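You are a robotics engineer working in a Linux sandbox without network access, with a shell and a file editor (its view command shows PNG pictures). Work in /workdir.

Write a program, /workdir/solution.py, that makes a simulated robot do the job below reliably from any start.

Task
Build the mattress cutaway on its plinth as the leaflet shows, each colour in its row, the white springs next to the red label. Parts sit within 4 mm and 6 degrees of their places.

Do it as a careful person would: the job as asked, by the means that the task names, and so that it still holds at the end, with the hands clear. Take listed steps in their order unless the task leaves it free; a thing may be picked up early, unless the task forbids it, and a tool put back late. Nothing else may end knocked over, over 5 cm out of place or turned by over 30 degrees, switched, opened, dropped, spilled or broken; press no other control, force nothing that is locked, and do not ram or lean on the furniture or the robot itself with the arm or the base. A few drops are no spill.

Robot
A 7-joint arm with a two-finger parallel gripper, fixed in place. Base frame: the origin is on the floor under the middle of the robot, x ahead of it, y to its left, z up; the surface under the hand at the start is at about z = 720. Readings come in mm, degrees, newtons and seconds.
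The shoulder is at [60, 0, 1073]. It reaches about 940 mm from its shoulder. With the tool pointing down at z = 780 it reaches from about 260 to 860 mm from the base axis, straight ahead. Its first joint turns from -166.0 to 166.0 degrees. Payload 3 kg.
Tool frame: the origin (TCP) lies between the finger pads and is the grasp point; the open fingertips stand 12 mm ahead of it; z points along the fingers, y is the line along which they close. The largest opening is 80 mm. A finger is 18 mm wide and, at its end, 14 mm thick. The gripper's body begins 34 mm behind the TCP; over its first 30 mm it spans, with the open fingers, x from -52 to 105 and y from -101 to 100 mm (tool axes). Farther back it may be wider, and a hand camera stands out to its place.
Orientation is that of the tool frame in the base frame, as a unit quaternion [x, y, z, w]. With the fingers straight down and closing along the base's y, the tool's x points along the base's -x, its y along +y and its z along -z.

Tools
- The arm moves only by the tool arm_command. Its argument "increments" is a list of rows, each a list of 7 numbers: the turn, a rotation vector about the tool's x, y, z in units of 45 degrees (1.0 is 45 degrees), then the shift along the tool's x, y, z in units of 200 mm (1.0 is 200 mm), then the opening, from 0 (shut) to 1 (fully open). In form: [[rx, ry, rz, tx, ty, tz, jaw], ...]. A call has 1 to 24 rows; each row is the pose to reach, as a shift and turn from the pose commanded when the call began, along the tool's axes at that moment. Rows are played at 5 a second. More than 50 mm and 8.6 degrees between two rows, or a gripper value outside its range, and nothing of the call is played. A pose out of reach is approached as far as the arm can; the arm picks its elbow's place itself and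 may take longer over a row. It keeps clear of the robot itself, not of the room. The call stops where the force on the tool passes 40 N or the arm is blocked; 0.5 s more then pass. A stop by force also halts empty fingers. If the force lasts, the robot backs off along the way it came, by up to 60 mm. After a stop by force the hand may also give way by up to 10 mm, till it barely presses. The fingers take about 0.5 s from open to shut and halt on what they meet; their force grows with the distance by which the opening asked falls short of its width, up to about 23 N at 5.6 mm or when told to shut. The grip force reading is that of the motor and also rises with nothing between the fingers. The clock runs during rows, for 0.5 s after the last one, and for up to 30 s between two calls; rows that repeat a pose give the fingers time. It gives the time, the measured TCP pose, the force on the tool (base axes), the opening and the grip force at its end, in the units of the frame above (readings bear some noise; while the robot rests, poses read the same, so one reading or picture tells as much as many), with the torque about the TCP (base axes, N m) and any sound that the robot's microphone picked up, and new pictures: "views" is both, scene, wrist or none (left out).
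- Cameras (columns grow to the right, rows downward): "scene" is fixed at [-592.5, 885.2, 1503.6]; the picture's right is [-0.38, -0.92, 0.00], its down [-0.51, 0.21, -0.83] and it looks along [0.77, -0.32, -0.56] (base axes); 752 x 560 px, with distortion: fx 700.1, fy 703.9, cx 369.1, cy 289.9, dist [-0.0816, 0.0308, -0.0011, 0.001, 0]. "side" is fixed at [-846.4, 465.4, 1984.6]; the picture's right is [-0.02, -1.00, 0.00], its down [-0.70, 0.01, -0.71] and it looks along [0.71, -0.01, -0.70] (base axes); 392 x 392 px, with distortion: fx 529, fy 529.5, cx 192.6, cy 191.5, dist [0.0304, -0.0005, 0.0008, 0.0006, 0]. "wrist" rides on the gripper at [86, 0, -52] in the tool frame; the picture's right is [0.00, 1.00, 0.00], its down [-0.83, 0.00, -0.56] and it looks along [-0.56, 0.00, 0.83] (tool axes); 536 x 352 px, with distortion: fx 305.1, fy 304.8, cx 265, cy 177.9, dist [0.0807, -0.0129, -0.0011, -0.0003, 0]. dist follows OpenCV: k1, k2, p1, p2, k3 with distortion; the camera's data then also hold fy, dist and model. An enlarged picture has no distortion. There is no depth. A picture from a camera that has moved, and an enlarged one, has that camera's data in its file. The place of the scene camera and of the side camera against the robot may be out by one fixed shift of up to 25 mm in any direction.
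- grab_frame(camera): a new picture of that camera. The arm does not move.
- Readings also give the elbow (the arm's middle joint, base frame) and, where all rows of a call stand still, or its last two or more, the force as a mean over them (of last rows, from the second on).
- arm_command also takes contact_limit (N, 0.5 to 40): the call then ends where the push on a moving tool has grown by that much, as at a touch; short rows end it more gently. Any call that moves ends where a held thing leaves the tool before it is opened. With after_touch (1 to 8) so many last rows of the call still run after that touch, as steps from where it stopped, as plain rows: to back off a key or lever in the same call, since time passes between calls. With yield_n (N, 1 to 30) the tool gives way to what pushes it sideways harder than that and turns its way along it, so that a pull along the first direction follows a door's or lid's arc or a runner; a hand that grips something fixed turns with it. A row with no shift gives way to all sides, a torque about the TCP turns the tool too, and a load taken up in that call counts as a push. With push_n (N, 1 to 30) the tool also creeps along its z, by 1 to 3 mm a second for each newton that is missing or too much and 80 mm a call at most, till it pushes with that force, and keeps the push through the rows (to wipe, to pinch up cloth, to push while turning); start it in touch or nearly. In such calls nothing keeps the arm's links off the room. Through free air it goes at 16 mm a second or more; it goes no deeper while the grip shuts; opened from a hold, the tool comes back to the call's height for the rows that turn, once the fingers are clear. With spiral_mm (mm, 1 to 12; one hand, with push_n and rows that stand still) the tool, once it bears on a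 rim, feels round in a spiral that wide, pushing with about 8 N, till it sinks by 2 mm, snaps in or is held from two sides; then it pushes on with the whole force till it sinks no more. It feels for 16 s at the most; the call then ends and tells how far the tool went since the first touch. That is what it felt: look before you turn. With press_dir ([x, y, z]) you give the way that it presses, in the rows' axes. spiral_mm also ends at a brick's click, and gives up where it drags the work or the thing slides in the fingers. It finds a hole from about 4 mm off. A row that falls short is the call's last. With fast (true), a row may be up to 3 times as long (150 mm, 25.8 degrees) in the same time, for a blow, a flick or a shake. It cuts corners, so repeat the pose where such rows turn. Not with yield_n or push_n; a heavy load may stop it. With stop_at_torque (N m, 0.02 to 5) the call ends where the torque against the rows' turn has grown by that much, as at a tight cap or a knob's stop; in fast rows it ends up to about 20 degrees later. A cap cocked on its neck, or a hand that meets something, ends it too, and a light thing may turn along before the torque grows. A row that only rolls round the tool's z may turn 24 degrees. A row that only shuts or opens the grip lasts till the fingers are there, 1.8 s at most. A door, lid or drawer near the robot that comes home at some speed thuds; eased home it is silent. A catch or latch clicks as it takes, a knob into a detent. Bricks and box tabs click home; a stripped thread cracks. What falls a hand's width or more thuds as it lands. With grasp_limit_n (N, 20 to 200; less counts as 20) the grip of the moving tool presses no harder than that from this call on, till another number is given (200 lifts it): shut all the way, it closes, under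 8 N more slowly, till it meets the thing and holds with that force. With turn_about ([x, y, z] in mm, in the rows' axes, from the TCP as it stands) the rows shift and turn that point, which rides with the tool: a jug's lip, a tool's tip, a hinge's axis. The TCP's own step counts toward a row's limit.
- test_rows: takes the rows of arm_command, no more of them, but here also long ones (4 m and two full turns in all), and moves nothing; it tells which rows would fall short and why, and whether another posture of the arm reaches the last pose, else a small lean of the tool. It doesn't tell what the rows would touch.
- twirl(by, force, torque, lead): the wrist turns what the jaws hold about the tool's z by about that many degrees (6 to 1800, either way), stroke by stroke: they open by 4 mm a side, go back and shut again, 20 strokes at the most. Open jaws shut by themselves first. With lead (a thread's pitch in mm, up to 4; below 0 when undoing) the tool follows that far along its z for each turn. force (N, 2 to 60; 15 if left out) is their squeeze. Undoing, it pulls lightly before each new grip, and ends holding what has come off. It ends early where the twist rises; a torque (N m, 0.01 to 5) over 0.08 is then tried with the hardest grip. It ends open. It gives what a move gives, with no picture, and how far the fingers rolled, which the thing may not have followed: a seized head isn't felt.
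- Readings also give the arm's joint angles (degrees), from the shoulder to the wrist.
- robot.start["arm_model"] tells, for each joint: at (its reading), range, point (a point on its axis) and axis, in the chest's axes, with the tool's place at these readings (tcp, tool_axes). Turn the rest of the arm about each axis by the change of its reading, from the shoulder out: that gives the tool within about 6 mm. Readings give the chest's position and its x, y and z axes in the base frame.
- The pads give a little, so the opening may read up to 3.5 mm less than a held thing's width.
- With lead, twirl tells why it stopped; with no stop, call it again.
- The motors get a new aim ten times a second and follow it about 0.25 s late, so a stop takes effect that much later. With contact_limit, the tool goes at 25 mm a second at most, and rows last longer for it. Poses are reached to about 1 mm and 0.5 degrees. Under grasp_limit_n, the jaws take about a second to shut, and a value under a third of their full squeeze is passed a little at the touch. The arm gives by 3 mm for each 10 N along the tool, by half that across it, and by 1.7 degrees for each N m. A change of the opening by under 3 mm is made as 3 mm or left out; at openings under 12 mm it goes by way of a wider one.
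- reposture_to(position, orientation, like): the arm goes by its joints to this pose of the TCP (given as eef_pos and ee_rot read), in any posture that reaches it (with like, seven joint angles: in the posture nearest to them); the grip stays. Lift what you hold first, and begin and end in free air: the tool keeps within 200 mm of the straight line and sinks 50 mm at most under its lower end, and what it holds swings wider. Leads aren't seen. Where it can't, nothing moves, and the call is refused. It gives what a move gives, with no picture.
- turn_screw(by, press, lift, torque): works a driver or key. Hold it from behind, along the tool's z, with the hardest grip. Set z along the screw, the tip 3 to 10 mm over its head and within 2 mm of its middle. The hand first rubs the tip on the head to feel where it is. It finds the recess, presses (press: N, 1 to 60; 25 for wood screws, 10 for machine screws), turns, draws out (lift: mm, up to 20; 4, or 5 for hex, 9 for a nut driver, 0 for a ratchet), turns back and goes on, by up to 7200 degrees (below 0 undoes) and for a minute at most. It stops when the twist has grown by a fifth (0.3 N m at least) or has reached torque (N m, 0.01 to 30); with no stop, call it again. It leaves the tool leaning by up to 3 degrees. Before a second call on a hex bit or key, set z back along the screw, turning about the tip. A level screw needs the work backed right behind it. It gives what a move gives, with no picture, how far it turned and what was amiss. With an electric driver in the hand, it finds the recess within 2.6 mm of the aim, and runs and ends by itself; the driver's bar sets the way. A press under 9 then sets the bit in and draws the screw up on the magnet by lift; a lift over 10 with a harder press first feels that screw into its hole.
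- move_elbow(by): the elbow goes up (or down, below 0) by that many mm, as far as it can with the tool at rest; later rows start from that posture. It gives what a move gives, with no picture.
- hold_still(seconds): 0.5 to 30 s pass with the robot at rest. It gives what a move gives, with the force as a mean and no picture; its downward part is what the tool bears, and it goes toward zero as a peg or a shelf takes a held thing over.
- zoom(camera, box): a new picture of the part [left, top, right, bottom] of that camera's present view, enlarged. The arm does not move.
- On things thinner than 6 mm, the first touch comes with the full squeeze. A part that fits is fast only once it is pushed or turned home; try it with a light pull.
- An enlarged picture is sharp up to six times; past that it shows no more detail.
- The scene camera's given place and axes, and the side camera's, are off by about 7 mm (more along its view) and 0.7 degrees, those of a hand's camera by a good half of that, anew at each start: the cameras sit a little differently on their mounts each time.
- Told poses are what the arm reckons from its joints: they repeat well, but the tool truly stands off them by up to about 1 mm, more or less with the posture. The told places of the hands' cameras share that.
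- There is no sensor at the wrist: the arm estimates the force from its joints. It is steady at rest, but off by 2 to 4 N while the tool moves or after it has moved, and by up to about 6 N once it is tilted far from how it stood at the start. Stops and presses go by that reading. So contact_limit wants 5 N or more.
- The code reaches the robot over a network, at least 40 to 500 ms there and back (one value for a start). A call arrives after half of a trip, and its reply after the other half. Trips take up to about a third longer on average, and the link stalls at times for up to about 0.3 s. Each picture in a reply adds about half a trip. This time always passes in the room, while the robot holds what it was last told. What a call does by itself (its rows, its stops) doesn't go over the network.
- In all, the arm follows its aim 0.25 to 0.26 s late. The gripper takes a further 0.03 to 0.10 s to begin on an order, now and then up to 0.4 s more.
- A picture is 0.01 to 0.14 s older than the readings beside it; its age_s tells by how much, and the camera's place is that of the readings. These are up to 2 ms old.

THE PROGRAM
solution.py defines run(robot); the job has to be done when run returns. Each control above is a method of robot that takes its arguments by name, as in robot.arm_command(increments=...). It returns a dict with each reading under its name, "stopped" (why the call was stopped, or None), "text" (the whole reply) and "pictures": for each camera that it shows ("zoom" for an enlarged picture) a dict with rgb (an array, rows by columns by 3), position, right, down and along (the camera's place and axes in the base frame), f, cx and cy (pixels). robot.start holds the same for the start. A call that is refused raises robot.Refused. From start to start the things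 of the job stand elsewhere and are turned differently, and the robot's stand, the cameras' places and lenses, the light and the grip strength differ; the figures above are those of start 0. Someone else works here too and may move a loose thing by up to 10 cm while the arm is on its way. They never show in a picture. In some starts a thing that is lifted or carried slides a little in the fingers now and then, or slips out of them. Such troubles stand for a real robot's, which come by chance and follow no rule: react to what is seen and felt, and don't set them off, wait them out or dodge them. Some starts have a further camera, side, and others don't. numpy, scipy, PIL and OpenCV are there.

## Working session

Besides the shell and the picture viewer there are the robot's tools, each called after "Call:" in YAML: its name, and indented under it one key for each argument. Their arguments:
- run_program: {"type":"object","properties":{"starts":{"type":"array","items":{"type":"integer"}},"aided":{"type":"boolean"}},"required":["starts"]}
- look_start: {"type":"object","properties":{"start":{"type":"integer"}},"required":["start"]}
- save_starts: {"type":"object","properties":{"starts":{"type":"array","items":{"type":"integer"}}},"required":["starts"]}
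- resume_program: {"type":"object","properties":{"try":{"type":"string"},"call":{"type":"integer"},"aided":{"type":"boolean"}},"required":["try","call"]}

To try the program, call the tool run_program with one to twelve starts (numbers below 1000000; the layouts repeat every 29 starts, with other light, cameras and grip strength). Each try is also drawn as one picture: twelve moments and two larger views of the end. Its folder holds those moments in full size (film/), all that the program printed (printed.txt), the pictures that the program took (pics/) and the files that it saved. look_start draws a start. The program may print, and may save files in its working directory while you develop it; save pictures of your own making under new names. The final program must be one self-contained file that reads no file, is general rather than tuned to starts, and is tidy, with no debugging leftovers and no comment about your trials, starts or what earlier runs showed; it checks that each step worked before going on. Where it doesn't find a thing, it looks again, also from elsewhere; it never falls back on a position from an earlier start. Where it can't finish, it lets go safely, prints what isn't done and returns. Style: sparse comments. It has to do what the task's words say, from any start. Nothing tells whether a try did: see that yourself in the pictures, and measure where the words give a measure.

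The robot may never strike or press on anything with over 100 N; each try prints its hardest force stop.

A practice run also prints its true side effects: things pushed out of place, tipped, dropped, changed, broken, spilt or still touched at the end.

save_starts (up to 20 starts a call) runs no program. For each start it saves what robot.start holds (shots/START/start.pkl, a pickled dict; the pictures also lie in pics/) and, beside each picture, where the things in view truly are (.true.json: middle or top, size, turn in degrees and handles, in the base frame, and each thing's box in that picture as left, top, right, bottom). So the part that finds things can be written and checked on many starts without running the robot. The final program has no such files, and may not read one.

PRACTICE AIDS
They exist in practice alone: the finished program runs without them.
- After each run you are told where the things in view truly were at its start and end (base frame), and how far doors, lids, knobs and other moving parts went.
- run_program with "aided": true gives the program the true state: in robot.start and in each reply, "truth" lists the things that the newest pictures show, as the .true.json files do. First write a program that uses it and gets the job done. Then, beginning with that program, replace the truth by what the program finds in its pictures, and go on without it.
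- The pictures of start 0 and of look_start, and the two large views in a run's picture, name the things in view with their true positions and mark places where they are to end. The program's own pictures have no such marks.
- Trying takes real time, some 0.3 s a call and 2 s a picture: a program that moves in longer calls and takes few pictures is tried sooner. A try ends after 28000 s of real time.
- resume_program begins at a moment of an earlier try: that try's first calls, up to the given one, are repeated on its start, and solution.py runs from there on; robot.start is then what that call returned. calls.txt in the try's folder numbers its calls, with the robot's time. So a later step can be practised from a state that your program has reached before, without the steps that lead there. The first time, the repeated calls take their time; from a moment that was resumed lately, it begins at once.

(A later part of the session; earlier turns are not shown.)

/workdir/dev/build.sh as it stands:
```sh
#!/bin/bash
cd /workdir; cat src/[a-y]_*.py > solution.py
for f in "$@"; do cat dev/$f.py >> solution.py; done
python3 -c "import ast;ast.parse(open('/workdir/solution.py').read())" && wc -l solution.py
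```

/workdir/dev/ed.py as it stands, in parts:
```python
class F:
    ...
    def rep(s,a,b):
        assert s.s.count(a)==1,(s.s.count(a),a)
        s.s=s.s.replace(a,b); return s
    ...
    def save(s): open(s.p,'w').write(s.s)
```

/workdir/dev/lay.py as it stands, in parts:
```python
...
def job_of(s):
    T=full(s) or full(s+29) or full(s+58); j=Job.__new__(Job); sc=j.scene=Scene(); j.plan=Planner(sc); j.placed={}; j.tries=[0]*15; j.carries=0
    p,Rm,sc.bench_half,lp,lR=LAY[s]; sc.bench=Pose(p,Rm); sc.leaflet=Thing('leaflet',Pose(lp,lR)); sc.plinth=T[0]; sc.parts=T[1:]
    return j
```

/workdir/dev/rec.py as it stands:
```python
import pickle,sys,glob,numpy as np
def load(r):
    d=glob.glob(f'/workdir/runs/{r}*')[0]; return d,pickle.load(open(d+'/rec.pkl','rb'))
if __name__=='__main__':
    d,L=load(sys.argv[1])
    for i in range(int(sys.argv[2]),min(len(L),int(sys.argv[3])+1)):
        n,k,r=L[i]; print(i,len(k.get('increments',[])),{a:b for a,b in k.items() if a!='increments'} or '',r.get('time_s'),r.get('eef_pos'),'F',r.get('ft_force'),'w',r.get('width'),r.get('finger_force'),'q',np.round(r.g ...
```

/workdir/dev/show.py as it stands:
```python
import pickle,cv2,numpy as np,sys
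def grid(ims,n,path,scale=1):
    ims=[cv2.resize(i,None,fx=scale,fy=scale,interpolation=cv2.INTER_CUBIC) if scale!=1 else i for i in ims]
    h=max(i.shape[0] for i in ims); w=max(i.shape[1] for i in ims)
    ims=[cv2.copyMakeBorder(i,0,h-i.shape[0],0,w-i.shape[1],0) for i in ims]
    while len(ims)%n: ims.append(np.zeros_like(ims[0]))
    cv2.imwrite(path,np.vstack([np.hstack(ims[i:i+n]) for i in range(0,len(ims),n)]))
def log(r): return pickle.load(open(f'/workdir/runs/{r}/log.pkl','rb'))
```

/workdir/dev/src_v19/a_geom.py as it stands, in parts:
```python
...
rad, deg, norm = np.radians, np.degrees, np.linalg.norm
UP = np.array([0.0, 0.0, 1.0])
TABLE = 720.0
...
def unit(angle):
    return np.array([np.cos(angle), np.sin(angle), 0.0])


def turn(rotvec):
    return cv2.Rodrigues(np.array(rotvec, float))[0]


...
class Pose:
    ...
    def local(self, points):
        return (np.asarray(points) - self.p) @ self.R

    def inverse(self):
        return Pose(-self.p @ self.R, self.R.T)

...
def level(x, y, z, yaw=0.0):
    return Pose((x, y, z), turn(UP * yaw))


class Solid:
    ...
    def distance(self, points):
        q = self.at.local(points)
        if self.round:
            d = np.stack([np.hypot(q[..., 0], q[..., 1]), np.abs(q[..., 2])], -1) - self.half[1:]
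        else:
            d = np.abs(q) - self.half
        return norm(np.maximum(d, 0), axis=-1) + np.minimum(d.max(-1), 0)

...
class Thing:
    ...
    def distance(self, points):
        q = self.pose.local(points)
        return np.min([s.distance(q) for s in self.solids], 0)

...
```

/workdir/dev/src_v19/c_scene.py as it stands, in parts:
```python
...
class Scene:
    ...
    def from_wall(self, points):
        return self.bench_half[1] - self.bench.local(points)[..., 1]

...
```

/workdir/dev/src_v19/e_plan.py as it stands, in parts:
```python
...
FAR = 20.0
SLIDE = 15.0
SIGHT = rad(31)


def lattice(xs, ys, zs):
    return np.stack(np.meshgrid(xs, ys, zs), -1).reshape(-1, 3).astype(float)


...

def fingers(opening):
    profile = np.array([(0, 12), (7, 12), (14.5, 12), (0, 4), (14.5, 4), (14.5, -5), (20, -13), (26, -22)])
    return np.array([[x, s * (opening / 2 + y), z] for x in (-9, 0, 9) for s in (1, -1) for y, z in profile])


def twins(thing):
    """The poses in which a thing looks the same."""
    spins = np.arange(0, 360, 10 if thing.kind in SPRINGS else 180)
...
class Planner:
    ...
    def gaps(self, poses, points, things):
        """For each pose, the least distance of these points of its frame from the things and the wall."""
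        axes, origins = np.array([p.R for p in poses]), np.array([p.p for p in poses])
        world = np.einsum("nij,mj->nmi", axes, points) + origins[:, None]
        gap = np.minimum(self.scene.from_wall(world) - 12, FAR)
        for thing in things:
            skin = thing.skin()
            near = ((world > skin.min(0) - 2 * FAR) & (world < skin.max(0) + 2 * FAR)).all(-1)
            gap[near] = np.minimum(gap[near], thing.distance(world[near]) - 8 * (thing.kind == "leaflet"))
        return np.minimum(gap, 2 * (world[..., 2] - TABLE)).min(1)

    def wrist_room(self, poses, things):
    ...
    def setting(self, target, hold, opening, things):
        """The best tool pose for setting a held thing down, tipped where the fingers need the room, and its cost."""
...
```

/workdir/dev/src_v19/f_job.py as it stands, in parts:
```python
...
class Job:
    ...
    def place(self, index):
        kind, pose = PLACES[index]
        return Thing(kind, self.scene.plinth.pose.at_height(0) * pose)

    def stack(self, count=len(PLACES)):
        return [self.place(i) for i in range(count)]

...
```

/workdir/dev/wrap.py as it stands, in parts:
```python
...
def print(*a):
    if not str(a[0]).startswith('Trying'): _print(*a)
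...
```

Call:
run_program:
  starts: [261,263,258]
  aided: true

```text
start 261: the program ran to its end; ended at 842 s after 358 calls; force stops 0; side effects: none; picture: runs/027_start261/film.png
truly, at the start (base frame, mm): sample plinth middle [372.0, 390.0, 736.0], turned -52.0 degrees; pocket spring middle [184.0, 614.0, 762.0], turned -48.0 degrees; pocket spring middle [20.0, 621.0, 762.0], turned 41.0 degrees; pocket spring middle [429.0, 597.0, 762.0], turned -147.0 degrees; pocket spring middle [191.0, 520.0, 762.0], turned 44.0 degrees; pocket spring middle [318.0, 824.0, 762.0], turned -76.0 degrees; pocket spring middle [327.0, 608.0, 762.0], turned 83.0 degrees; pocket spring middle [337.0, 712.0, 762.0], turned -26.0 degrees; pocket spring middle [107.0, 578.0, 762.0], turned 52.0 degrees; pocket spring middle [125.0, 695.0, 762.0], turned -89.0 degrees; foam edge rail middle [668.0, 70.0, 762.0], turned -33.0 degrees; foam edge rail middle [815.0, 193.0, 762.0], turned -43.0 degrees; foam strip middle [581.0, 211.0, 731.0], turned -40.0 degrees; foam strip middle [630.0, 282.0, 731.0], turned -44.0 degrees; foam strip middle [512.0, 144.0, 731.0], turned -48.0 degrees; quilted top panel middle [786.0, 406.0, 738.0], turned -38.0 degrees
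truly, at the end (base frame, mm): sample plinth middle [372.0, 390.0, 736.0], turned -52.0 degrees; pocket spring middle [330.0, 358.0, 784.0], turned -80.0 degrees; pocket spring middle [296.0, 400.0, 784.0], turned -11.0 degrees; pocket spring middle [362.0, 313.0, 784.0], turned -85.0 degrees; foam edge rail middle [313.0, 466.0, 784.0], turned -52.0 degrees; foam edge rail middle [431.0, 314.0, 784.0], turned -52.0 degrees; foam strip middle [330.0, 357.0, 838.0], turned -52.0 degrees; foam strip middle [372.0, 391.0, 838.0], turned -52.0 degrees; foam strip middle [415.0, 424.0, 838.0], turned -52.0 degrees; quilted top panel middle [394.0, 407.0, 867.0], turned -52.0 degrees
The cutaway is built.
calls 359 robot s 840 cpu 48

start 263: the program ran to its end; ended at 866 s after 329 calls; force stops 0; side effects: none; picture: runs/027_start263/film.png
truly, at the start (base frame, mm): sample plinth middle [382.0, 255.0, 736.0], turned 140.0 degrees; pocket spring middle [128.0, 518.0, 762.0], turned -128.0 degrees; pocket spring middle [19.0, 519.0, 762.0], turned 164.0 degrees; pocket spring middle [399.0, 472.0, 762.0], turned -102.0 degrees; pocket spring middle [212.0, 335.0, 762.0], turned -126.0 degrees; pocket spring middle [261.0, 707.0, 762.0], turned 28.0 degrees; pocket spring middle [237.0, 420.0, 762.0], turned -69.0 degrees; pocket spring middle [325.0, 567.0, 762.0], turned -111.0 degrees; pocket spring middle [71.0, 444.0, 762.0], turned 99.0 degrees; pocket spring middle [207.0, 591.0, 762.0], turned -33.0 degrees; foam edge rail middle [658.0, -79.0, 762.0], turned -44.0 degrees; foam edge rail middle [731.0, 304.0, 762.0], turned 132.0 degrees; foam strip middle [582.0, 74.0, 731.0], turned -45.0 degrees; foam strip middle [635.0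, 120.0, 731.0], turned -44.0 degrees; foam strip middle [519.0, -9.0, 731.0], turned -52.0 degrees; quilted top panel middle [793.0, 202.0, 738.0], turned -151.0 degrees
truly, at the end (base frame, mm): sample plinth middle [382.0, 255.0, 736.0], turned 140.0 degrees; pocket spring middle [388.0, 180.0, 784.0], turned -91.0 degrees; pocket spring middle [347.0, 214.0, 784.0], turned 71.0 degrees; pocket spring middle [305.0, 250.0, 784.0], turned -31.0 degrees; foam edge rail middle [456.0, 194.0, 784.0], turned -40.0 degrees; foam edge rail middle [309.0, 318.0, 784.0], turned 140.0 degrees; foam strip middle [418.0, 297.0, 838.0], turned -40.0 degrees; foam strip middle [383.0, 255.0, 838.0], turned -40.0 degrees; foam strip middle [348.0, 214.0, 838.0], turned -40.0 degrees; quilted top panel middle [364.0, 235.0, 867.0], turned -40.0 degrees
The cutaway is built.
calls 330 robot s 864 cpu 51

start 258: the program ran to its end; ended at 856 s after 359 calls; force stops 0; side effects: none; picture: runs/027_start258/film.png
truly, at the start (base frame, mm): sample plinth middle [475.0, 391.0, 736.0], turned -23.0 degrees; pocket spring middle [268.0, 594.0, 762.0], turned -39.0 degrees; pocket spring middle [122.0, 582.0, 762.0], turned 18.0 degrees; pocket spring middle [520.0, 607.0, 762.0], turned -161.0 degrees; pocket spring middle [303.0, 508.0, 762.0], turned 152.0 degrees; pocket spring middle [319.0, 743.0, 762.0], turned 51.0 degrees; pocket spring middle [364.0, 629.0, 762.0], turned -134.0 degrees; pocket spring middle [399.0, 697.0, 762.0], turned -90.0 degrees; pocket spring middle [195.0, 538.0, 762.0], turned 49.0 degrees; pocket spring middle [232.0, 674.0, 762.0], turned -130.0 degrees; foam edge rail middle [780.0, 76.0, 762.0], turned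 136.0 degrees; foam edge rail middle [927.0, 197.0, 762.0], turned 140.0 degrees; foam strip middle [675.0, 167.0, 731.0], turned -45.0 degrees; foam strip middle [720.0, 236.0, 731.0], turned -49.0 degrees; foam strip middle [604.0, 116.0, 731.0], turned -51.0 degrees; quilted top panel middle [810.0, 302.0, 738.0], turned -45.0 degrees
truly, at the end (base frame, mm): sample plinth middle [475.0, 391.0, 736.0], turned -23.0 degrees; pocket spring middle [405.0, 363.0, 784.0], turned -39.0 degrees; pocket spring middle [503.0, 320.0, 784.0], turned -105.0 degrees; pocket spring middle [454.0, 342.0, 784.0], turned -124.0 degrees; foam edge rail middle [387.0, 430.0, 784.0], turned 156.0 degrees; foam edge rail middle [562.0, 354.0, 784.0], turned 157.0 degrees; foam strip middle [453.0, 342.0, 838.0], turned -23.0 degrees; foam strip middle [475.0, 391.0, 838.0], turned -23.0 degrees; foam strip middle [496.0, 441.0, 838.0], turned -24.0 degrees; quilted top panel middle [485.0, 416.0, 867.0], turned -23.0 degrees
The cutaway is built.
calls 360 robot s 855 cpu 50
```

```bash
cd /workdir; cat dev/rp.py; cat runs/026_start261/pics/236_wrist.json; cat runs/027_start261/dev.txt | cut -c1-160
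```

```text
from core import *
from rec import load
class End(BaseException): pass
class Replay:
    class Refused(Exception): pass
    def __init__(s,run,upto=None):
        s.dir,s.L=load(run); s.i=0; s.num=dict(zip([i for i,x in enumerate(s.L) if x[2]['pictures']],sorted({int(f.split('/')[-1].split('_')[0]) for f in glob.glob(s.dir+'/pics/*.png')}))); s.upto=upto or len(s.L)-1; s.start=s.reply(0); s.warned=False
    def reply(s,i):
        r=dict(s.L[i][2]); r['pictures']={k:dict(v,rgb=cv2.imread(f'{s.dir}/pics/{s.num[i]:03d}_{k}.png')[...,::-1].copy()) for k,v in r['pictures'].items()}; return r
    def arm_command(s,**k): return s.next('arm_command',k)
    def reposture_to(s,**k): return s.next('reposture_to',k)
    def next(s,n,k):
        s.i+=1
        if s.i>s.upto: raise End
        if not s.warned and (n!=s.L[s.i][0] or len(k.get('increments',[]))!=len(s.L[s.i][1].get('increments',[]))): print('diverged at',s.i); s.warned=True
        return s.reply(s.i)
    def view(s,i,optics,held=None):
        r=s.reply(i); P=Pose(r['eef_pos'],Rotation.from_quat(r['ee_rot']).as_matrix()); hand=[Thing('finger',Pose((0,k*(r['width']/2+18.5),-17))) for k in(1,-1)]+[held]*bool(held); v=View(r['pictures']['wrist'],optics,[t.moved(P*t.pose) for t in hand]); v.tool=P; return v
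    def pics(s): return [i for i,(n,k,r) in enumerate(s.L) if i and 'wrist' in r['pictures'] and 'width' in r]
def upto(run,n):
    R=Replay(run,n); j=Job(R)
    try: j.build()
    except End: pass
    return R,j
def truth_of(R,i,kind,p):
    nm=dict(green='spring',blue='spring',white='spring',teal='strip',cream='strip',pink='strip').get(kind,kind)
    t=min([t for t in R.L[i][2]['truth'] if nm in t['name']],key=lambda t:norm(np.array(t['centre'][:2])-p[:2])); return t
def marks(v,thing,others,k=3,reach=3):
    im=draw(v,[thing],k); e=Edges(v,thing,others,reach)
    for u in e.pixels: cv2.circle(im,tuple(np.round((u+.5)*k-.5).astype(int)),1,(0,255,0),-1)
    return im
import re,os
def opened(run):
    d=glob.glob(f'/workdir/runs/{run}')[0]; R=Replay.__new__(Replay); R.dir=d; R.L=pickle.load(open(d+'/rec.pkl','rb')); R.num=dict(zip([i for i,x in enumerate(R.L) if x[2]['pictures']],sorted({int(f.split('/')[-1].split('_')[0]) for f in glob.glob(d+'/pics/*.png')})))
    R.dev=open(d+'/dev.txt').read().split('\n'); R.s=int(d.split('start')[1]); return R
def optics_of(R):
    f=R.dir+'/optics.pkl'
    if not os.path.exists(f):
        T=full(R.s%29) or full(R.s%29+29); o=Optics(); V=[R.view(i,o) for i in R.pics()[:16]]; n=sum(abs(v.tool.p[2]-1173)<6 and abs(norm((v.tool.p-SHOULDER)[:2])-560)<6 for v in V[:8])
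        o.balance(V[:n],within_reach(*bench_span(View(R.reply(0)['pictures']['scene'],Optics())))); pl=Thing('plinth',T[0].pose)
        calibrate(pl,V[n:n+8]+[v for v in V[:n] if v.shows(pl.pose.p[None])[0]],T[1:]); pickle.dump((o.mount,o.gain,pl.pose.p,pl.pose.R),open(f,'wb'))
    o=Optics(); o.mount,o.gain,p,Rm=pickle.load(open(f,'rb')); return o,Thing('plinth',Pose(p,Rm))
def true_thing(R,i,kind,p):
    t=truth_of(R,i,kind,p); z=t['foot_top_z'][0]+SHAPES[kind][0].half[2]
    return Thing(kind,level(*t['centre'][:2],z,rad(t['yaw']+90*(kind=='rail'))))
def pic_before(R,c): return max(i for i in R.pics() if i<=c)
{"position": [447.3, 296.3, 965.7], "right": [-0.2087, -0.9779, 0.0013], "down": [-0.8078, 0.1732, 0.5634], "along": [-0.5512, 0.1165, -0.8262], "f": 305.1, "cx": 265.0, "cy": 177.9, "fy": 304.8, "dist": [0.0807, -0.0129, -0.0011, -0.0003, 0], "model": "radial", "age_s": 0.036}survey c31 parts 15 mount [-0.3 -0.2  3.3 -0.6  0.7 -0.4  0.7] plinth [0.1 0.  8. ] y-0.1 t0 bench [493.  304.2] agree 0.91 gain [10.  10.5 11. ]
pick c35 t84 rail err [0.8 0.7 0. ] y-0.5 t0 w 11.4 28.8 st [51.  0.  0.] str 528 el 1283
  put c40 rail  inhand [ 0. -0.  1.] t0 gap [1.1] tip [0. 0.]
    insp c44 0 seen [ 0.9 -0.2] TRUE [-0.2  0.3  0. ] y0.0 t0 
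pick c51 t126 rail err [-0.6  0.6  0. ] y0.3 t0 w 11.2 28.8 st [32.  0. -0.] str 695 el 1132
  put c56 rail  inhand [-0. -0.  1.] t0 gap [1.5] tip [0. 0.]
    insp c60 1 seen [-0.1 -0.6] TRUE [ 0.2 -0.3  0. ] y0.0 t0 
pick c66 t162 green err [-0.7  0.6  0. ] y0.0 t0 w 45.2 29.3 st [46.  0. -0.] str 495 el 1290
  put c72 green  inhand [-1. -0. -0.] t0 gap [-0.0] tip [0. 0.]
    insp c76 2 seen [-0.2 -0.4] TRUE [-1.1  0.5  0. ] y0.0 t0 
pick c81 t198 green err [-0.1  0.1  0. ] y0.0 t0 w 45.2 29.1 st [46. -0.  0.] str 613 el 1199
  put c86 green  inhand [-0.  0.  0.] t1 gap [0.7] tip [0. 0.]
    insp c90 3 seen [-0.3  0.2] TRUE [-0.1  0.3  0. ] y0.0 t0 
pick c97 t242 green err [-0.2 -0.5  0. ] y0.0 t0 w 45.2 29.1 st [26. -0. -0.] str 680 el 1156
  put c102 green  inhand [0. 1. 0.] t0 gap [-0.3] tip [0. 0.]
    insp c106 4 seen [ 0.5 -0.4] TRUE [-0.1 -0.6  0. ] y0.0 t0 
pick c111 t276 blue err [-0.3  0.7  0. ] y0.0 t0 w 45.2 29.0 st [22. -0.  0.] str 454 el 1317
  put c116 blue  inhand [-0. -0. -0.] t0 gap [2.8] tip [5. 0.]
    insp c120 5 seen [0.9 0.9] TRUE [0.4 1.3 0. ] y0.0 t0 
pick c125 t309 blue err [0.5 0.4 0. ] y0.0 t0 w 45.4 29.0 st [69.  0.  0.] str 578 el 1240
  put c163 blue  inhand [-0. -0. -0.] t0 gap [4.7, 4.7, 5.0, 4.9, 5.0, 4.8] tip [-5. -0.]
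    plinth c173 fit-old [-0.4  0.3] y0.00 share 0.97 n 568  true-model [0.1 0.  8. ] y-0.1 t0
    insp c173 6 seen [-1.4 -1. ] TRUE [-1.2 -0.6  0. ] y0.0 t0 
pick c182 t423 blue err [-0.2 -0.   0. ] y0.0 t0 w 45.6 28.6 st [-11.  29.  -5.] str 699 el 1091
  put c187 blue aside inhand [-0. -0.  1.] t0 gap [0.1] tip [-0. -0.]
pick c196 t460 blue err [-0.4  0.4  0. ] y0.0 t0 w 45.2 29.1 st [47. -0. -0.] str 670 el 1170
  put c202 blue  inhand [ 0. -0.  0.] t0 gap [0.3] tip [0. 0.]
    insp c206 7 seen [ 0.3 -0.4] TRUE [-1.4 -0.2  0. ] y0.0 t0 
pick c211 t497 white err [0.  0.2 0. ] y0.0 t0 w 45.2 29.0 st [46.  0.  0.] str 538 el 1270
  put c218 white  inhand [-1. -0. -0.] t0 gap [0.0] tip [ 1. -1.]
    insp c222 8 seen [ 0.8 -0.1] TRUE [-0.7  0.3  0. ] y0.0 t0 
pick c227 t534 white err [0.1 0.5 0. ] y0.0 t0 w 45.2 29.1 st [48.  0. -0.] str 616 el 1213
  put c232 white  inhand [-0.  0. -0.] t0 gap [0.3] tip [-1. -1.]
    insp c236 9 seen [ 0.3 -0.9] TRUE [ 0.5 -1.3  0. ] y0.0 t0 
pick c244 t575 white err [-0.9  1.   0. ] y0.0 t0 w 45.2 29.3 st [42. -0.  0.] str 541 el 1275
  put c249 white  inhand [-1. -1.  0.] t0 gap [0.3] tip [0. 0.]
    plinth c259 fit-old [-0.6  0.3] y0.04 share 0.97 n 444  true-model [0.1 0.  8. ] y-0.1 t0
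    insp c259 10 seen [0.  0.7] TRUE [-0.6  1.2  0. ] y0.0 t0 
pick c266 t630 teal err [ 0.4 -0.5  0. ] y-0.0 t0 w 41.2 4.0 st [115.   0.   0.] str 406 el 1302
  put c272 teal  inhand [-0. -0.  0.] t0 gap [0.4] tip [0. 0.]
    plinth c282 fit-old [-0.5  0.4] y0.04 share 0.95 n 389  true-model [0.1 0.  8. ] y-0.1 t0
    insp c282 11 seen [-0.2  0. ] TRUE [-0.9  0.   0. ] y-0.0 t0 
pick c290 t684 cream err [ 0.7 -0.3  0. ] y-0.6 t0 w 41.2 3.7 st [110.  -0.   0.] str 562 el 1232
  put c297 cream  inhand [-0. -0.  0.] t0 gap [-0.6] tip [ -0. -16.]
    plinth c307 fit-old [-0.5  0.3] y0.02 share 0.92 n 388  true-model [0.1 0.  8. ] y-0.1 t0
    insp c307 12 seen [-0.1 -0.1] TRUE [0. 0. 0.] y-0.0 t0 
pick c313 t734 pink err [ 0.3 -0.   0. ] y-0.2 t0 w 41.2 3.2 st [118.   0.  -0.] str 490 el 1255
  put c319 pink  inhand [-0. -0.  0.] t0 gap [-0.3] tip [ -0. -18.]
    plinth c329 fit-old [-0.5  0.3] y0.04 share 0.89 n 374  true-model [0.1 0.  8. ] y-0.1 t0
    insp c329 13 seen [0.3 0.6] TRUE [-0.5 -0.2  0. ] y-0.0 t0 
pick c338 t798 panel err [ 0.5 -0.2  0. ] y0.2 t0 w 34.0 29.2 st [23. 28. 12.] str 683 el 1098
  put c343 panel  inhand [-0.  0. -0.] t0 gap [-0.2] tip [ 0. -0.]
    plinth c354 fit-old [-0.4  0.3] y0.07 share 0.99 n 378  true-model [0.1 0.  8. ] y-0.1 t0
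    insp c354 14 seen [ 1.2 -0.4] TRUE [0.1 0.8 0. ] y-0.0 t0 
```

View /workdir/runs/026_start261/pics/236_wrist.png

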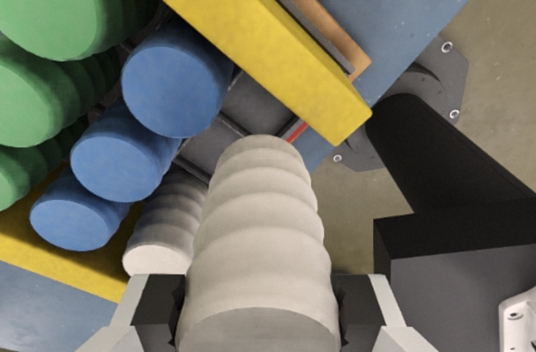

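```bash
cd /workdir; cat > solution.py <<'E'
def run(robot):
    s = robot.start
    print(s["text"][:900])
    r = robot.zoom(camera="scene", box=[300, 130, 560, 370])
    r = robot.grab_frame(camera="wrist")
    for t in r.get("truth") or []:
        print(t["name"][:12], t["centre"], t.get("tilt"))
E
```

```text
(no output)
```

Call:
resume_program:
  try: "026_start261"
  call: 200
  aided: true

```text
start 261: the program ran to its end; ended at 504 s after 2 calls; force stops 0; side effects: cutaway spring1 is still touched; picture: runs/028_start261/film.png
truly, at the start (base frame, mm): sample plinth middle [372.0, 390.0, 736.0], turned -52.0 degrees; pocket spring middle [184.0, 614.0, 762.0], turned -48.0 degrees; pocket spring middle [20.0, 621.0, 762.0], turned 41.0 degrees; pocket spring middle [429.0, 597.0, 762.0], turned -147.0 degrees; pocket spring middle [191.0, 520.0, 762.0], turned 44.0 degrees; pocket spring middle [318.0, 824.0, 762.0], turned -76.0 degrees; pocket spring middle [327.0, 608.0, 762.0], turned 83.0 degrees; pocket spring middle [337.0, 712.0, 762.0], turned -26.0 degrees; pocket spring middle [107.0, 578.0, 762.0], turned 52.0 degrees; pocket spring middle [125.0, 695.0, 762.0], turned -89.0 degrees; foam edge rail middle [668.0, 70.0, 762.0], turned -33.0 degrees; foam edge rail middle [815.0, 193.0, 762.0], turned -43.0 degrees; foam strip middle [581.0, 211.0, 731.0], turned -40.0 degrees; foam strip middle [630.0, 282.0, 731.0], turned -44.0 degrees; foam strip middle [512.0, 144.0, 731.0], turned -48.0 degrees; quilted top panel middle [786.0, 406.0, 738.0], turned -38.0 degrees
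truly, at the end (base frame, mm): sample plinth middle [372.0, 390.0, 736.0], turned -52.0 degrees; pocket spring middle [297.0, 400.0, 784.0], turned -81.0 degrees; pocket spring middle [362.0, 315.0, 800.0], turned 58.0 degrees; pocket spring middle [429.0, 597.0, 762.0], turned -147.0 degrees; pocket spring middle [341.0, 434.0, 784.0], turned 28.0 degrees; pocket spring middle [372.0, 391.0, 784.0], turned -56.0 degrees; pocket spring middle [405.0, 348.0, 784.0], turned 117.0 degrees; pocket spring middle [414.0, 424.0, 784.0], turned -27.0 degrees; pocket spring middle [381.0, 466.0, 784.0], turned 39.0 degrees; pocket spring middle [448.0, 382.0, 784.0], turned -102.0 degrees; foam edge rail middle [313.0, 466.0, 784.0], turned -52.0 degrees; foam edge rail middle [431.0, 315.0, 784.0], turned -52.0 degrees; foam strip middle [581.0, 211.0, 731.0], turned -40.0 degrees; foam strip middle [630.0, 282.0, 731.0], turned -44.0 degrees; foam strip middle [512.0, 144.0, 731.0], turned -48.0 degrees; quilted top panel middle [786.0, 406.0, 738.0], turned -38.0 degrees
time_s: 503.6
eef_pos: [362.3, 315.0, 834.7]
ee_rot: [0.994, -0.105, -0.001, 0.001]
ft_force: [0.0, 0.7, 0.4]
moment: [0.0, -0.09, -0.02]
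width: 45.6
finger_force: 29.0
joint angles: [-30.2, 32.6, 68.5, 144.8, -56.8, 36.7, -82.2]
elbow: [268.0, -32.0, 1322.9]
joints allow a turn about the tool's z of: [230.0, -130.0]
chest position: [-0.1, 0.1, 1072.8]
chest axes: [[1.0, 0.0, 0.0], [0.0, 1.0, 0.0], [0.0, 0.0, 1.0]]
sample plint [372.0, 390.0, 736.0] 0
pocket sprin [297.0, 400.0, 784.0] 0
pocket sprin [362.0, 315.0, 800.0] 0
pocket sprin [429.0, 597.0, 762.0] 0
pocket sprin [341.0, 434.0, 784.0] 0
pocket sprin [372.0, 391.0, 784.0] 0
pocket sprin [405.0, 348.0, 784.0] 0
pocket sprin [414.0, 424.0, 784.0] 0
pocket sprin [381.0, 466.0, 784.0] 0
pocket sprin [448.0, 382.0, 784.0] 0
foam edge ra [313.0, 466.0, 784.0] 0
foam edge ra [431.0, 315.0, 784.0] 0
foam strip [581.0, 211.0, 731.0] 0
foam strip [630.0, 282.0, 731.0] 0
foam strip [512.0, 144.0, 731.0] 0
quilted top  [786.0, 406.0, 738.0] 0
```

Call:
resume_program:
  try: "026_start261"
  call: 203
  aided: true

```text
start 261: the program ran to its end; ended at 509 s after 2 calls; force stops 0; side effects: cutaway spring1 is still touched; picture: runs/029_start261/film.png
truly, at the start (base frame, mm): sample plinth middle [372.0, 390.0, 736.0], turned -52.0 degrees; pocket spring middle [184.0, 614.0, 762.0], turned -48.0 degrees; pocket spring middle [20.0, 621.0, 762.0], turned 41.0 degrees; pocket spring middle [429.0, 597.0, 762.0], turned -147.0 degrees; pocket spring middle [191.0, 520.0, 762.0], turned 44.0 degrees; pocket spring middle [318.0, 824.0, 762.0], turned -76.0 degrees; pocket spring middle [327.0, 608.0, 762.0], turned 83.0 degrees; pocket spring middle [337.0, 712.0, 762.0], turned -26.0 degrees; pocket spring middle [107.0, 578.0, 762.0], turned 52.0 degrees; pocket spring middle [125.0, 695.0, 762.0], turned -89.0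 degrees; foam edge rail middle [668.0, 70.0, 762.0], turned -33.0 degrees; foam edge rail middle [815.0, 193.0, 762.0], turned -43.0 degrees; foam strip middle [581.0, 211.0, 731.0], turned -40.0 degrees; foam strip middle [630.0, 282.0, 731.0], turned -44.0 degrees; foam strip middle [512.0, 144.0, 731.0], turned -48.0 degrees; quilted top panel middle [786.0, 406.0, 738.0], turned -38.0 degrees
truly, at the end (base frame, mm): sample plinth middle [372.0, 390.0, 736.0], turned -52.0 degrees; pocket spring middle [297.0, 400.0, 784.0], turned -81.0 degrees; pocket spring middle [362.0, 314.0, 785.0], turned 58.0 degrees; pocket spring middle [429.0, 597.0, 762.0], turned -147.0 degrees; pocket spring middle [341.0, 434.0, 784.0], turned 28.0 degrees; pocket spring middle [372.0, 391.0, 784.0], turned -56.0 degrees; pocket spring middle [405.0, 348.0, 784.0], turned 117.0 degrees; pocket spring middle [415.0, 424.0, 784.0], turned -27.0 degrees; pocket spring middle [381.0, 466.0, 784.0], turned 39.0 degrees; pocket spring middle [448.0, 382.0, 784.0], turned -102.0 degrees; foam edge rail middle [313.0, 466.0, 784.0], turned -52.0 degrees; foam edge rail middle [454.0, 287.0, 761.0], turned 128.0 degrees; foam strip middle [581.0, 211.0, 731.0], turned -40.0 degrees; foam strip middle [630.0, 282.0, 731.0], turned -44.0 degrees; foam strip middle [512.0, 144.0, 731.0], turned -48.0 degrees; quilted top panel middle [786.0, 406.0, 738.0], turned -38.0 degrees
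time_s: 508.7
eef_pos: [362.1, 314.3, 818.9]
ee_rot: [0.994, -0.105, -0.001, 0.001]
ft_force: [-0.5, -0.6, 1.5]
moment: [-0.04, 0.01, 0.1]
width: 45.6
finger_force: 29.0
joint angles: [-26.7, 33.9, 64.1, 144.1, -59.9, 35.5, -80.2]
elbow: [278.0, -26.0, 1314.9]
joints allow a turn about the tool's z of: [290.0, -130.0]
chest position: [-0.1, 0.1, 1072.8]
chest axes: [[1.0, 0.0, 0.0], [0.0, 1.0, 0.0], [0.0, 0.0, 1.0]]
sample plint [372.0, 390.0, 736.0] 0
pocket sprin [297.0, 400.0, 784.0] 0
pocket sprin [362.0, 314.0, 785.0] 0
pocket sprin [429.0, 597.0, 762.0] 0
pocket sprin [341.0, 434.0, 784.0] 0
pocket sprin [372.0, 391.0, 784.0] 0
pocket sprin [405.0, 348.0, 784.0] 0
pocket sprin [415.0, 424.0, 784.0] 0
pocket sprin [381.0, 466.0, 784.0] 0
pocket sprin [448.0, 382.0, 784.0] 0
foam edge ra [313.0, 466.0, 784.0] 0
foam edge ra [454.0, 287.0, 761.0] 100
foam strip [581.0, 211.0, 731.0] 0
foam strip [630.0, 282.0, 731.0] 0
foam strip [512.0, 144.0, 731.0] 0
quilted top  [786.0, 406.0, 738.0] 0
```

```bash
cd /workdir; dev/build.sh; cat dev/core.py | head -30; cd dev; python3 rec.py 027_start261 124 166 | cut -c1-190; cat > t40.py <<'E'
from core import *
np.set_printoptions(precision=1,suppress=True,linewidth=200)
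def exact(tool,opening,thing):
    s=thing.solids[0]
    x,y,z=s.half
    if s.round: pts=np.array([unit(a)*x+UP*h for a in rad(np.arange(0,360,2)) for h in np.arange(z-4,z-40,-1)]+[unit(a)*x*.915+UP*z for a in rad(np.arange(0,360,2))])
    else: pts=np.array([[a,b,h] for h in np.arange(z,max(z-40,-z),-1) for a,b in [(u,v) for u in np.linspace(-x,x,160) for v in(-y,y)]+[(u,v) for u in(-x,x) for v in np.linspace(-y,y,25)]])
    q=tool.local(thing.pose(pts)); yy=np.abs(q[:,1])-opening/2
    d=np.stack([np.abs(q[:,0])-9,np.maximum(-yy,yy-np.interp(q[:,2],[-22,-13,-5,12],[26,20,14.5,14.5])),q[:,2]-12],-1)
    return (norm(np.maximum(d,0),axis=1)+np.minimum(d.max(1),0)).min()
if __name__=='__main__':
    tool=Pose([362.1,314.3,818.9],Rotation.from_quat([0.994,-0.105,-0.001,0.001]).as_matrix())
    rail=Thing('rail',level(431,314.5,784.5,rad(38)))
    for o in (45.6,51.4): print(o,'points',rail.distance(tool(fingers(o))).min(),'exact',exact(tool,o,rail))
E
python3 t40.py
```

```text
1472 solution.py
import sys,glob,json,pickle,time; sys.path.insert(0,'/workdir/dev')
for f in sorted(glob.glob('/workdir/src/[a-y]_*.py')): exec(compile(open(f).read(),f,'exec'))
from show import grid as sheet, log
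np.set_printoptions(precision=2,suppress=True,linewidth=200)
KINDS=['plinth']+['white']*3+['blue']*3+['green']*3+['rail']*2+['pink','cream','teal','panel']
def true_things(T):
    out=[]
    for k,t in zip(KINDS,T):
        out.append(Thing(k,level(*t['centre'][:2],t['foot_top_z'][0]+SHAPES[k][0].half[2],rad(t['yaw']+(90 if k=='rail' else 0)))))
    return out
def full(s):
    for c in('side','scene'):
        try: T=json.load(open(f'/workdir/shots/{s}/pics/000_{c}.true.json'))['things']
        except FileNotFoundError: continue
        if len(T)==16: return true_things(T)
def mkview(d,o): return View(d,Pose(*d['tool']),d['width'],o)
def draw(v,things,k=2,edges=True):
    im=cv2.resize(v.picture['rgb'][...,::-1],None,fx=k,fy=k,interpolation=cv2.INTER_CUBIC).copy()
    for t in things:
        for s in t.solids:
            P=t.pose(s.outline(t.pose.local(v.camera().p))[0])
            if not len(P): continue
            ok=v.shows(P,[o for o in things if o is not t])
            for u in v.project(P[ok]): cv2.circle(im,tuple(np.round((u+.5)*k-.5).astype(int)),1,(0,0,255) if s.colour else (255,0,255),-1)
    return im
124 7 {'contact_limit': 7.0} 308.9 [326.6, 607.5, 797.1] F [1.1, 0.9, 0.4] w 64.0 0.0 q [43, 46, 25, 99, -27, 42, -52] 
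125 1  309.9 [326.6, 607.5, 796.9] F [1.2, 1.1, 0.2] w 45.4 29.0 q [43, 46, 25, 99, -27, 42, -52] 
126 24  316.1 [401.0, 352.6, 945.5] F [-0.2, 1.1, -0.4] w 45.4 29.0 q [12, 2, 35, 137, -9, 43, -114] 
127 3  317.3 [401.3, 352.4, 915.4] F [0.4, 0.3, -0.3] w 45.4 28.9 q [12, 6, 34, 138, -13, 39, -111] 
128 1 {'views': 'wrist'} 318.3 [401.5, 352.3, 915.6] F [0.4, 0.2, -0.5] w 45.4 28.9 q [12, 6, 34, 138, -13, 39, -111] 
129 2  319.5 [401.0, 353.4, 915.6] F [0.4, -0.5, -0.6] w 45.4 29.4 q [12, 6, 34, 138, -13, 39, -111] 
130 16 {'contact_limit': 7.0} 323.4 [400.9, 352.9, 837.0] F [0.6, 0.4, -1.3] w 43.6 27.5 q [16, 18, 28, 137, -28, 30, -100] 
131 11 {'contact_limit': 7.0} 326.2 [401.1, 353.4, 825.6] F [0.5, -0.3, 0.7] w 43.6 28.2 q [17, 20, 27, 137, -30, 29, -99] stopped in row 10: the force on the tool changed by as much as was 
132 4 {'contact_limit': 7.0} 327.5 [401.3, 353.4, 825.5] F [0.5, -0.1, 1.5] w 43.6 28.7 q [17, 20, 27, 137, -30, 29, -99] stopped in row 3: the force on the tool changed by as much as was as
133 4  329.0 [400.9, 353.3, 839.3] F [0.0, 0.5, -1.3] w 43.6 28.0 q [16, 18, 29, 137, -27, 30, -101] 
134 2  330.1 [401.7, 352.1, 839.2] F [-1.0, 1.1, -1.1] w 43.6 28.6 q [16, 18, 29, 137, -27, 30, -101] 
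135 2  331.1 [402.6, 352.0, 839.1] F [-1.2, 1.5, -1.6] w 43.6 28.0 q [16, 18, 29, 137, -27, 30, -101] 
136 1 {'contact_limit': 7.0} 332.0 [402.7, 352.1, 837.2] F [-1.4, 1.1, -0.5] w 43.6 28.3 q [16, 18, 28, 137, -28, 30, -101] 
137 2  333.1 [402.6, 351.0, 837.1] F [-0.7, 1.6, -0.6] w 43.6 28.1 q [16, 18, 28, 137, -28, 30, -101] 
138 11 {'contact_limit': 7.0} 335.9 [402.5, 351.0, 825.5] F [-0.1, 0.0, 1.9] w 43.6 28.3 q [17, 20, 27, 137, -30, 29, -99] stopped in row 10: the force on the tool changed by as much as was 
139 4 {'contact_limit': 7.0} 337.3 [402.7, 351.0, 825.5] F [-0.4, -0.5, 1.9] w 43.6 28.0 q [17, 20, 27, 137, -30, 29, -99] stopped in row 3: the force on the tool changed by as much as was a
140 4  338.8 [402.4, 351.3, 839.5] F [-0.1, -0.6, -1.8] w 43.6 28.2 q [16, 18, 29, 138, -27, 30, -101] 
141 2  339.9 [401.0, 352.6, 839.2] F [0.5, -0.3, -1.4] w 43.6 28.6 q [16, 18, 29, 137, -27, 30, -101] 
142 2  340.9 [400.5, 353.9, 839.2] F [0.3, -0.6, -1.4] w 43.6 28.5 q [16, 18, 29, 137, -27, 30, -100] 
143 1 {'contact_limit': 7.0} 341.8 [400.4, 355.0, 837.2] F [-0.4, 0.4, -0.6] w 43.6 28.5 q [16, 18, 28, 137, -28, 30, -100] 
144 11 {'contact_limit': 7.0} 344.4 [400.7, 354.3, 825.8] F [-0.4, 1.1, 0.6] w 43.6 28.3 q [17, 20, 27, 137, -30, 29, -99] stopped in row 9: the force on the tool changed by as much as was a
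145 4 {'contact_limit': 7.0} 345.7 [400.7, 354.2, 825.8] F [0.1, 1.1, -0.4] w 43.6 28.0 q [17, 20, 27, 137, -30, 29, -99] stopped in row 3: the force on the tool changed by as much as was as
146 4  347.2 [400.5, 354.6, 839.4] F [-0.1, 1.3, -2.3] w 43.6 28.5 q [16, 18, 29, 137, -27, 30, -100] 
147 2  348.3 [401.5, 354.3, 839.1] F [-0.4, 1.5, -2.5] w 43.6 28.6 q [16, 18, 29, 137, -27, 30, -100] 
148 2  349.3 [402.5, 354.2, 839.3] F [-0.4, 1.7, -1.9] w 43.6 27.9 q [16, 18, 29, 137, -27, 30, -101] 
149 1 {'contact_limit': 7.0} 350.2 [402.2, 354.3, 837.1] F [0.5, 0.7, -1.1] w 43.6 28.2 q [16, 18, 29, 137, -28, 30, -100] 
150 11 {'contact_limit': 7.0} 352.9 [402.4, 353.7, 825.7] F [0.2, -0.9, 0.7] w 43.6 28.7 q [17, 20, 27, 137, -30, 29, -99] stopped in row 10: the force on the tool changed by as much as was 
151 4 {'contact_limit': 7.0} 354.2 [402.6, 353.7, 825.7] F [0.7, -0.9, 1.1] w 43.6 28.4 q [17, 20, 27, 137, -30, 29, -99] stopped in row 3: the force on the tool changed by as much as was as
152 4  355.7 [402.7, 354.1, 839.6] F [0.3, 0.2, -2.5] w 43.6 28.7 q [16, 18, 29, 137, -27, 30, -101] 
153 2  356.8 [400.6, 352.8, 839.4] F [0.2, -0.3, -1.1] w 43.6 28.6 q [16, 18, 29, 138, -27, 30, -100] 
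154 2  357.9 [400.5, 352.0, 839.7] F [0.3, 0.4, -1.0] w 43.6 28.4 q [16, 18, 29, 138, -27, 30, -101] 
155 1 {'contact_limit': 7.0} 358.8 [400.4, 351.8, 836.8] F [0.8, 0.7, -0.1] w 43.6 28.1 q [16, 18, 29, 138, -28, 30, -100] 
156 11 {'contact_limit': 7.0} 361.5 [400.6, 351.9, 825.8] F [-0.3, -0.1, -0.1] w 43.6 28.1 q [17, 20, 28, 137, -30, 29, -99] stopped in row 10: the force on the tool changed by as much as wa
157 4 {'contact_limit': 7.0} 362.8 [400.4, 351.9, 825.8] F [-0.3, -0.3, 0.0] w 43.6 28.6 q [17, 20, 28, 137, -30, 29, -99] stopped in row 3: the force on the tool changed by as much as was a
158 4  364.3 [400.2, 352.0, 839.1] F [-0.9, -0.1, -2.1] w 43.6 28.4 q [16, 18, 29, 138, -28, 30, -100] 
159 2  365.4 [400.2, 353.3, 840.0] F [-0.7, -0.7, -1.8] w 43.6 28.1 q [16, 18, 29, 138, -27, 30, -100] 
160 2  366.5 [401.3, 352.9, 839.8] F [-1.2, -0.7, -1.9] w 43.6 27.8 q [16, 18, 29, 137, -27, 30, -101] 
161 1 {'contact_limit': 7.0} 367.4 [401.4, 353.0, 837.0] F [-1.0, 0.3, -0.1] w 43.6 28.6 q [16, 18, 29, 137, -28, 30, -100] 
162 11 {'contact_limit': 7.0} 370.1 [401.5, 352.9, 825.6] F [0.3, -0.5, 0.6] w 43.6 28.0 q [17, 20, 28, 137, -30, 29, -99] stopped in row 10: the force on the tool changed by as much as was 
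163 4 {'contact_limit': 7.0} 371.5 [401.6, 352.9, 825.6] F [-0.2, -0.5, 0.4] w 43.6 27.8 q [16, 20, 28, 137, -30, 29, -99] stopped in row 4: the force on the tool changed by as much as was a
164 1  372.6 [401.6, 352.9, 825.6] F [0.0, -0.4, -0.4] w 51.6 0.0 q [16, 20, 28, 137, -30, 29, -99] 
165 7  374.7 [401.5, 353.3, 865.6] F [0.2, 0.0, -1.2] w 51.6 0.0 q [13, 14, 32, 138, -23, 33, -104] 
166 13  378.0 [324.7, 395.7, 987.8] F [0.4, -1.2, -0.1] w 79.6 0.1 q [11, -13, 51, 146, -33, 35, -85] 
45.6 points -0.58558973394892 exact -0.9522390441206188
51.4 points 1.4469979476563566 exact -0.9522390441206188
```

```bash
cd /workdir/dev; cat lay.py; cat > t41.py <<'E'
from core import *
from lay import job_of
from t40 import exact
import multiprocessing as mp
def one(l):
    j=job_of(l); out=[]
    for i in range(2,11):
        st=j.stack(i); t=j.place(i)
        hold=Pose((0,0,42.5-8),turn([0,np.pi,0])).inverse()
        t0=time.time()
        tool,cost=j.plan.setting(t,hold,51.4,[j.scene.plinth,j.scene.leaflet]+st)
        dt=time.time()-t0
        if tool is None: out.append((l,i,np.inf,0,0,0,dt)); continue
        out.append((l,i,cost,deg(np.arccos(min(1,-tool.R[2,2]))),min(exact(tool,51.4,s) for s in st[:2]),min([exact(tool,51.4,s) for s in st[2:]]+[20]),dt))
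    return out
if __name__=='__main__':
    R=np.array(sum(mp.Pool(8).map(one,range(29)),[]))
    for i in range(2,11):
        r=R[R[:,1]==i]; print(i,'cost max %.0f'%r[:,2].max(),'tilts',dict(zip(*[x.tolist() for x in np.unique(np.round(r[:,3],1),return_counts=True)])),'rail',np.sort(r[:,4])[:8].round(1),'spring',np.sort(r[:,5])[[0,1,2,14]].round(1),'t %.2f'%r[:,6].mean())
E
nproc; python3 t41.py
```

```text
from rp import *
def _make():
    out={}
    for s in range(29):
        run=[d for d in sorted(glob.glob('/workdir/runs/0[12]*')) if int(d.split('start')[1])%29==s and os.path.exists(d+'/rec.pkl')][-1].split('/')[-1]
        R=opened(run); o,pl=optics_of(R); V=[R.view(i,o) for i in R.pics()[:8]]; V=[v for v in V if abs(v.tool.p[2]-1173)<6]
        sc=Scene(); assert sc.find_bench(V) and sc.find_leaflet(V)
        out[s]=(sc.bench.p,sc.bench.R,sc.bench_half,sc.leaflet.pose.p,sc.leaflet.pose.R)
    pickle.dump(out,open('/workdir/dev/lay.pkl','wb'))
if not os.path.exists('/workdir/dev/lay.pkl'): _make()
LAY=pickle.load(open('/workdir/dev/lay.pkl','rb'))
def job_of(s):
    T=full(s) or full(s+29) or full(s+58); j=Job.__new__(Job); sc=j.scene=Scene(); j.plan=Planner(sc); j.placed={}; j.tries=[0]*15; j.carries=0
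    p,Rm,sc.bench_half,lp,lR=LAY[s]; sc.bench=Pose(p,Rm); sc.leaflet=Thing('leaflet',Pose(lp,lR)); sc.plinth=T[0]; sc.parts=T[1:]
    return j
2
2 cost max 3 tilts {0.0: 29} rail [11. 11. 11. 11. 11. 11. 11. 11.] spring [20. 20. 20. 20.] t 1.02
3 cost max 3 tilts {0.0: 29} rail [11. 11. 11. 11. 11. 11. 11. 11.] spring [20. 20. 20. 20.] t 0.95
4 cost max 3 tilts {0.0: 29} rail [55.1 55.1 55.1 55.1 55.1 55.1 55.1 55.1] spring [14.6 14.6 14.6 14.6] t 1.08
5 cost max 18 tilts {5.0: 29} rail [3.2 3.2 3.2 3.2 3.2 3.2 3.2 3.2] spring [6.9 6.9 6.9 6.9] t 1.13
6 cost max 18 tilts {5.0: 29} rail [3.2 3.2 3.2 3.2 3.2 3.2 3.2 3.2] spring [6.9 6.9 6.9 6.9] t 1.06
7 cost max 9 tilts {0.0: 29} rail [45.8 45.8 45.8 45.8 45.8 45.8 45.8 45.8] spring [2.5 2.5 2.5 2.5] t 1.17
8 cost max 13 tilts {2.0: 29} rail [0.8 0.8 0.8 0.8 0.8 0.8 0.8 0.8] spring [4.8 4.8 4.8 4.8] t 1.14
9 cost max 13 tilts {2.0: 29} rail [0.8 0.8 0.8 0.8 0.8 0.8 0.8 0.8] spring [4.8 4.8 4.8 4.8] t 1.18
10 cost max 9 tilts {0.0: 29} rail [45.8 45.8 45.8 45.8 45.8 45.8 45.8 45.8] spring [2.5 2.5 2.5 2.5] t 1.27
```

```bash
cd /workdir/dev; cat ed.py; python3 - <<'E'
from ed import F
f=F('/workdir/src/e_plan.py')
f.rep('''def fingers(opening):
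    profile = np.array([(0, 12), (7, 12), (14.5, 12), (0, 4), (14.5, 4), (14.5, -5), (20, -13), (26, -22)])
    return np.array([[x, s * (opening / 2 + y), z] for x in (-9, 0, 9) for s in (1, -1) for y, z in profile])
''','''def fingers(opening):
    """Points on both fingers, close enough together that no corner gets in between them."""
    section = np.vstack([lattice(np.linspace(-9, 9, 8), (0, 1), [1]), lattice((-9, 9), np.arange(1, 6) / 6, [1])])
    profile = (14.5, 12), (14.5, 4), (14.5, -5), (17.2, -9), (20, -13), (26, -22)
    finger = np.vstack([section * [1, thickness, z] for thickness, z in profile]) + [0, opening / 2, 0]
    return np.vstack([finger, finger * [1, -1, 1]])
''')
f.rep('''        world = np.einsum("nij,mj->nmi", axes, points) + origins[:, None]
        gap = np.minimum(self.scene.from_wall(world) - 12, FAR)
        for thing in things:
            skin = thing.skin()
            near = ((world > skin.min(0) - 2 * FAR) & (world < skin.max(0) + 2 * FAR)).all(-1)
            gap[near] = np.minimum(gap[near], thing.distance(world[near]) - 8 * (thing.kind == "leaflet"))
        return np.minimum(gap, 2 * (world[..., 2] - TABLE)).min(1)
''','''        world = points @ axes.transpose(0, 2, 1) + origins[:, None]
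        gap = np.minimum(self.scene.from_wall(world) - 12, 2 * (world[..., 2] - TABLE)).min(1).clip(None, FAR)
        low, high = world.min(1) - 1.5 * FAR, world.max(1) + 1.5 * FAR
        for thing in things:
            skin = thing.skin()
            near = ((low < skin.max(0)) & (high > skin.min(0))).all(1)
            gap[near] = np.minimum(gap[near], thing.distance(world[near]).min(1) - BERTH.get(thing.kind, 0))
        return gap
''')
f.rep('''SIGHT = rad(31)
''','''SIGHT = rad(31)
BERTH = {"leaflet": 8.0, "rail": 1.0}
''')
f.save()
E
python3 t41.py
```

```text
class F:
    def __init__(s,p): s.p='/workdir/'+p; s.s=open(s.p).read()
    def rep(s,a,b):
        assert s.s.count(a)==1,(s.s.count(a),a)
        s.s=s.s.replace(a,b); return s
    def cut(s,a,b,new):
        i=s.s.index(a); j=s.s.index(b,i); s.s=s.s[:i]+new+s.s[j:]; return s
    def save(s): open(s.p,'w').write(s.s)
2 cost max 3 tilts {0.0: 29} rail [11. 11. 11. 11. 11. 11. 11. 11.] spring [20. 20. 20. 20.] t 0.98
3 cost max 3 tilts {0.0: 29} rail [11. 11. 11. 11. 11. 11. 11. 11.] spring [20. 20. 20. 20.] t 0.90
4 cost max 3 tilts {0.0: 29} rail [55.1 55.1 55.1 55.1 55.1 55.1 55.1 55.1] spring [14.6 14.6 14.6 14.6] t 1.02
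5 cost max 18 tilts {5.0: 29} rail [3.2 3.2 3.2 3.2 3.2 3.2 3.2 3.2] spring [6.9 6.9 6.9 6.9] t 1.04
6 cost max 18 tilts {5.0: 29} rail [3.2 3.2 3.2 3.2 3.2 3.2 3.2 3.2] spring [6.9 6.9 6.9 6.9] t 1.01
7 cost max 9 tilts {0.0: 29} rail [45.8 45.8 45.8 45.8 45.8 45.8 45.8 45.8] spring [2.5 2.5 2.5 2.5] t 1.09
8 cost max 13 tilts {2.0: 29} rail [0.8 0.8 0.8 0.8 0.8 0.8 0.8 0.8] spring [4.8 4.8 4.8 4.8] t 1.09
9 cost max 13 tilts {2.0: 29} rail [0.8 0.8 0.8 0.8 0.8 0.8 0.8 0.8] spring [4.8 4.8 4.8 4.8] t 1.07
10 cost max 9 tilts {0.0: 29} rail [45.8 45.8 45.8 45.8 45.8 45.8 45.8 45.8] spring [2.5 2.5 2.5 2.5] t 1.22Traceback (most recent call last):
  File "<stdin>", line 2, in <module>
  File "/workdir/dev/ed.py", line 2, in __init__
    def __init__(s,p): s.p='/workdir/'+p; s.s=open(s.p).read()
                                              ~~~~^^^^^
FileNotFoundError: [Errno 2] No such file or directory: '/workdir//workdir/src/e_plan.py'
```

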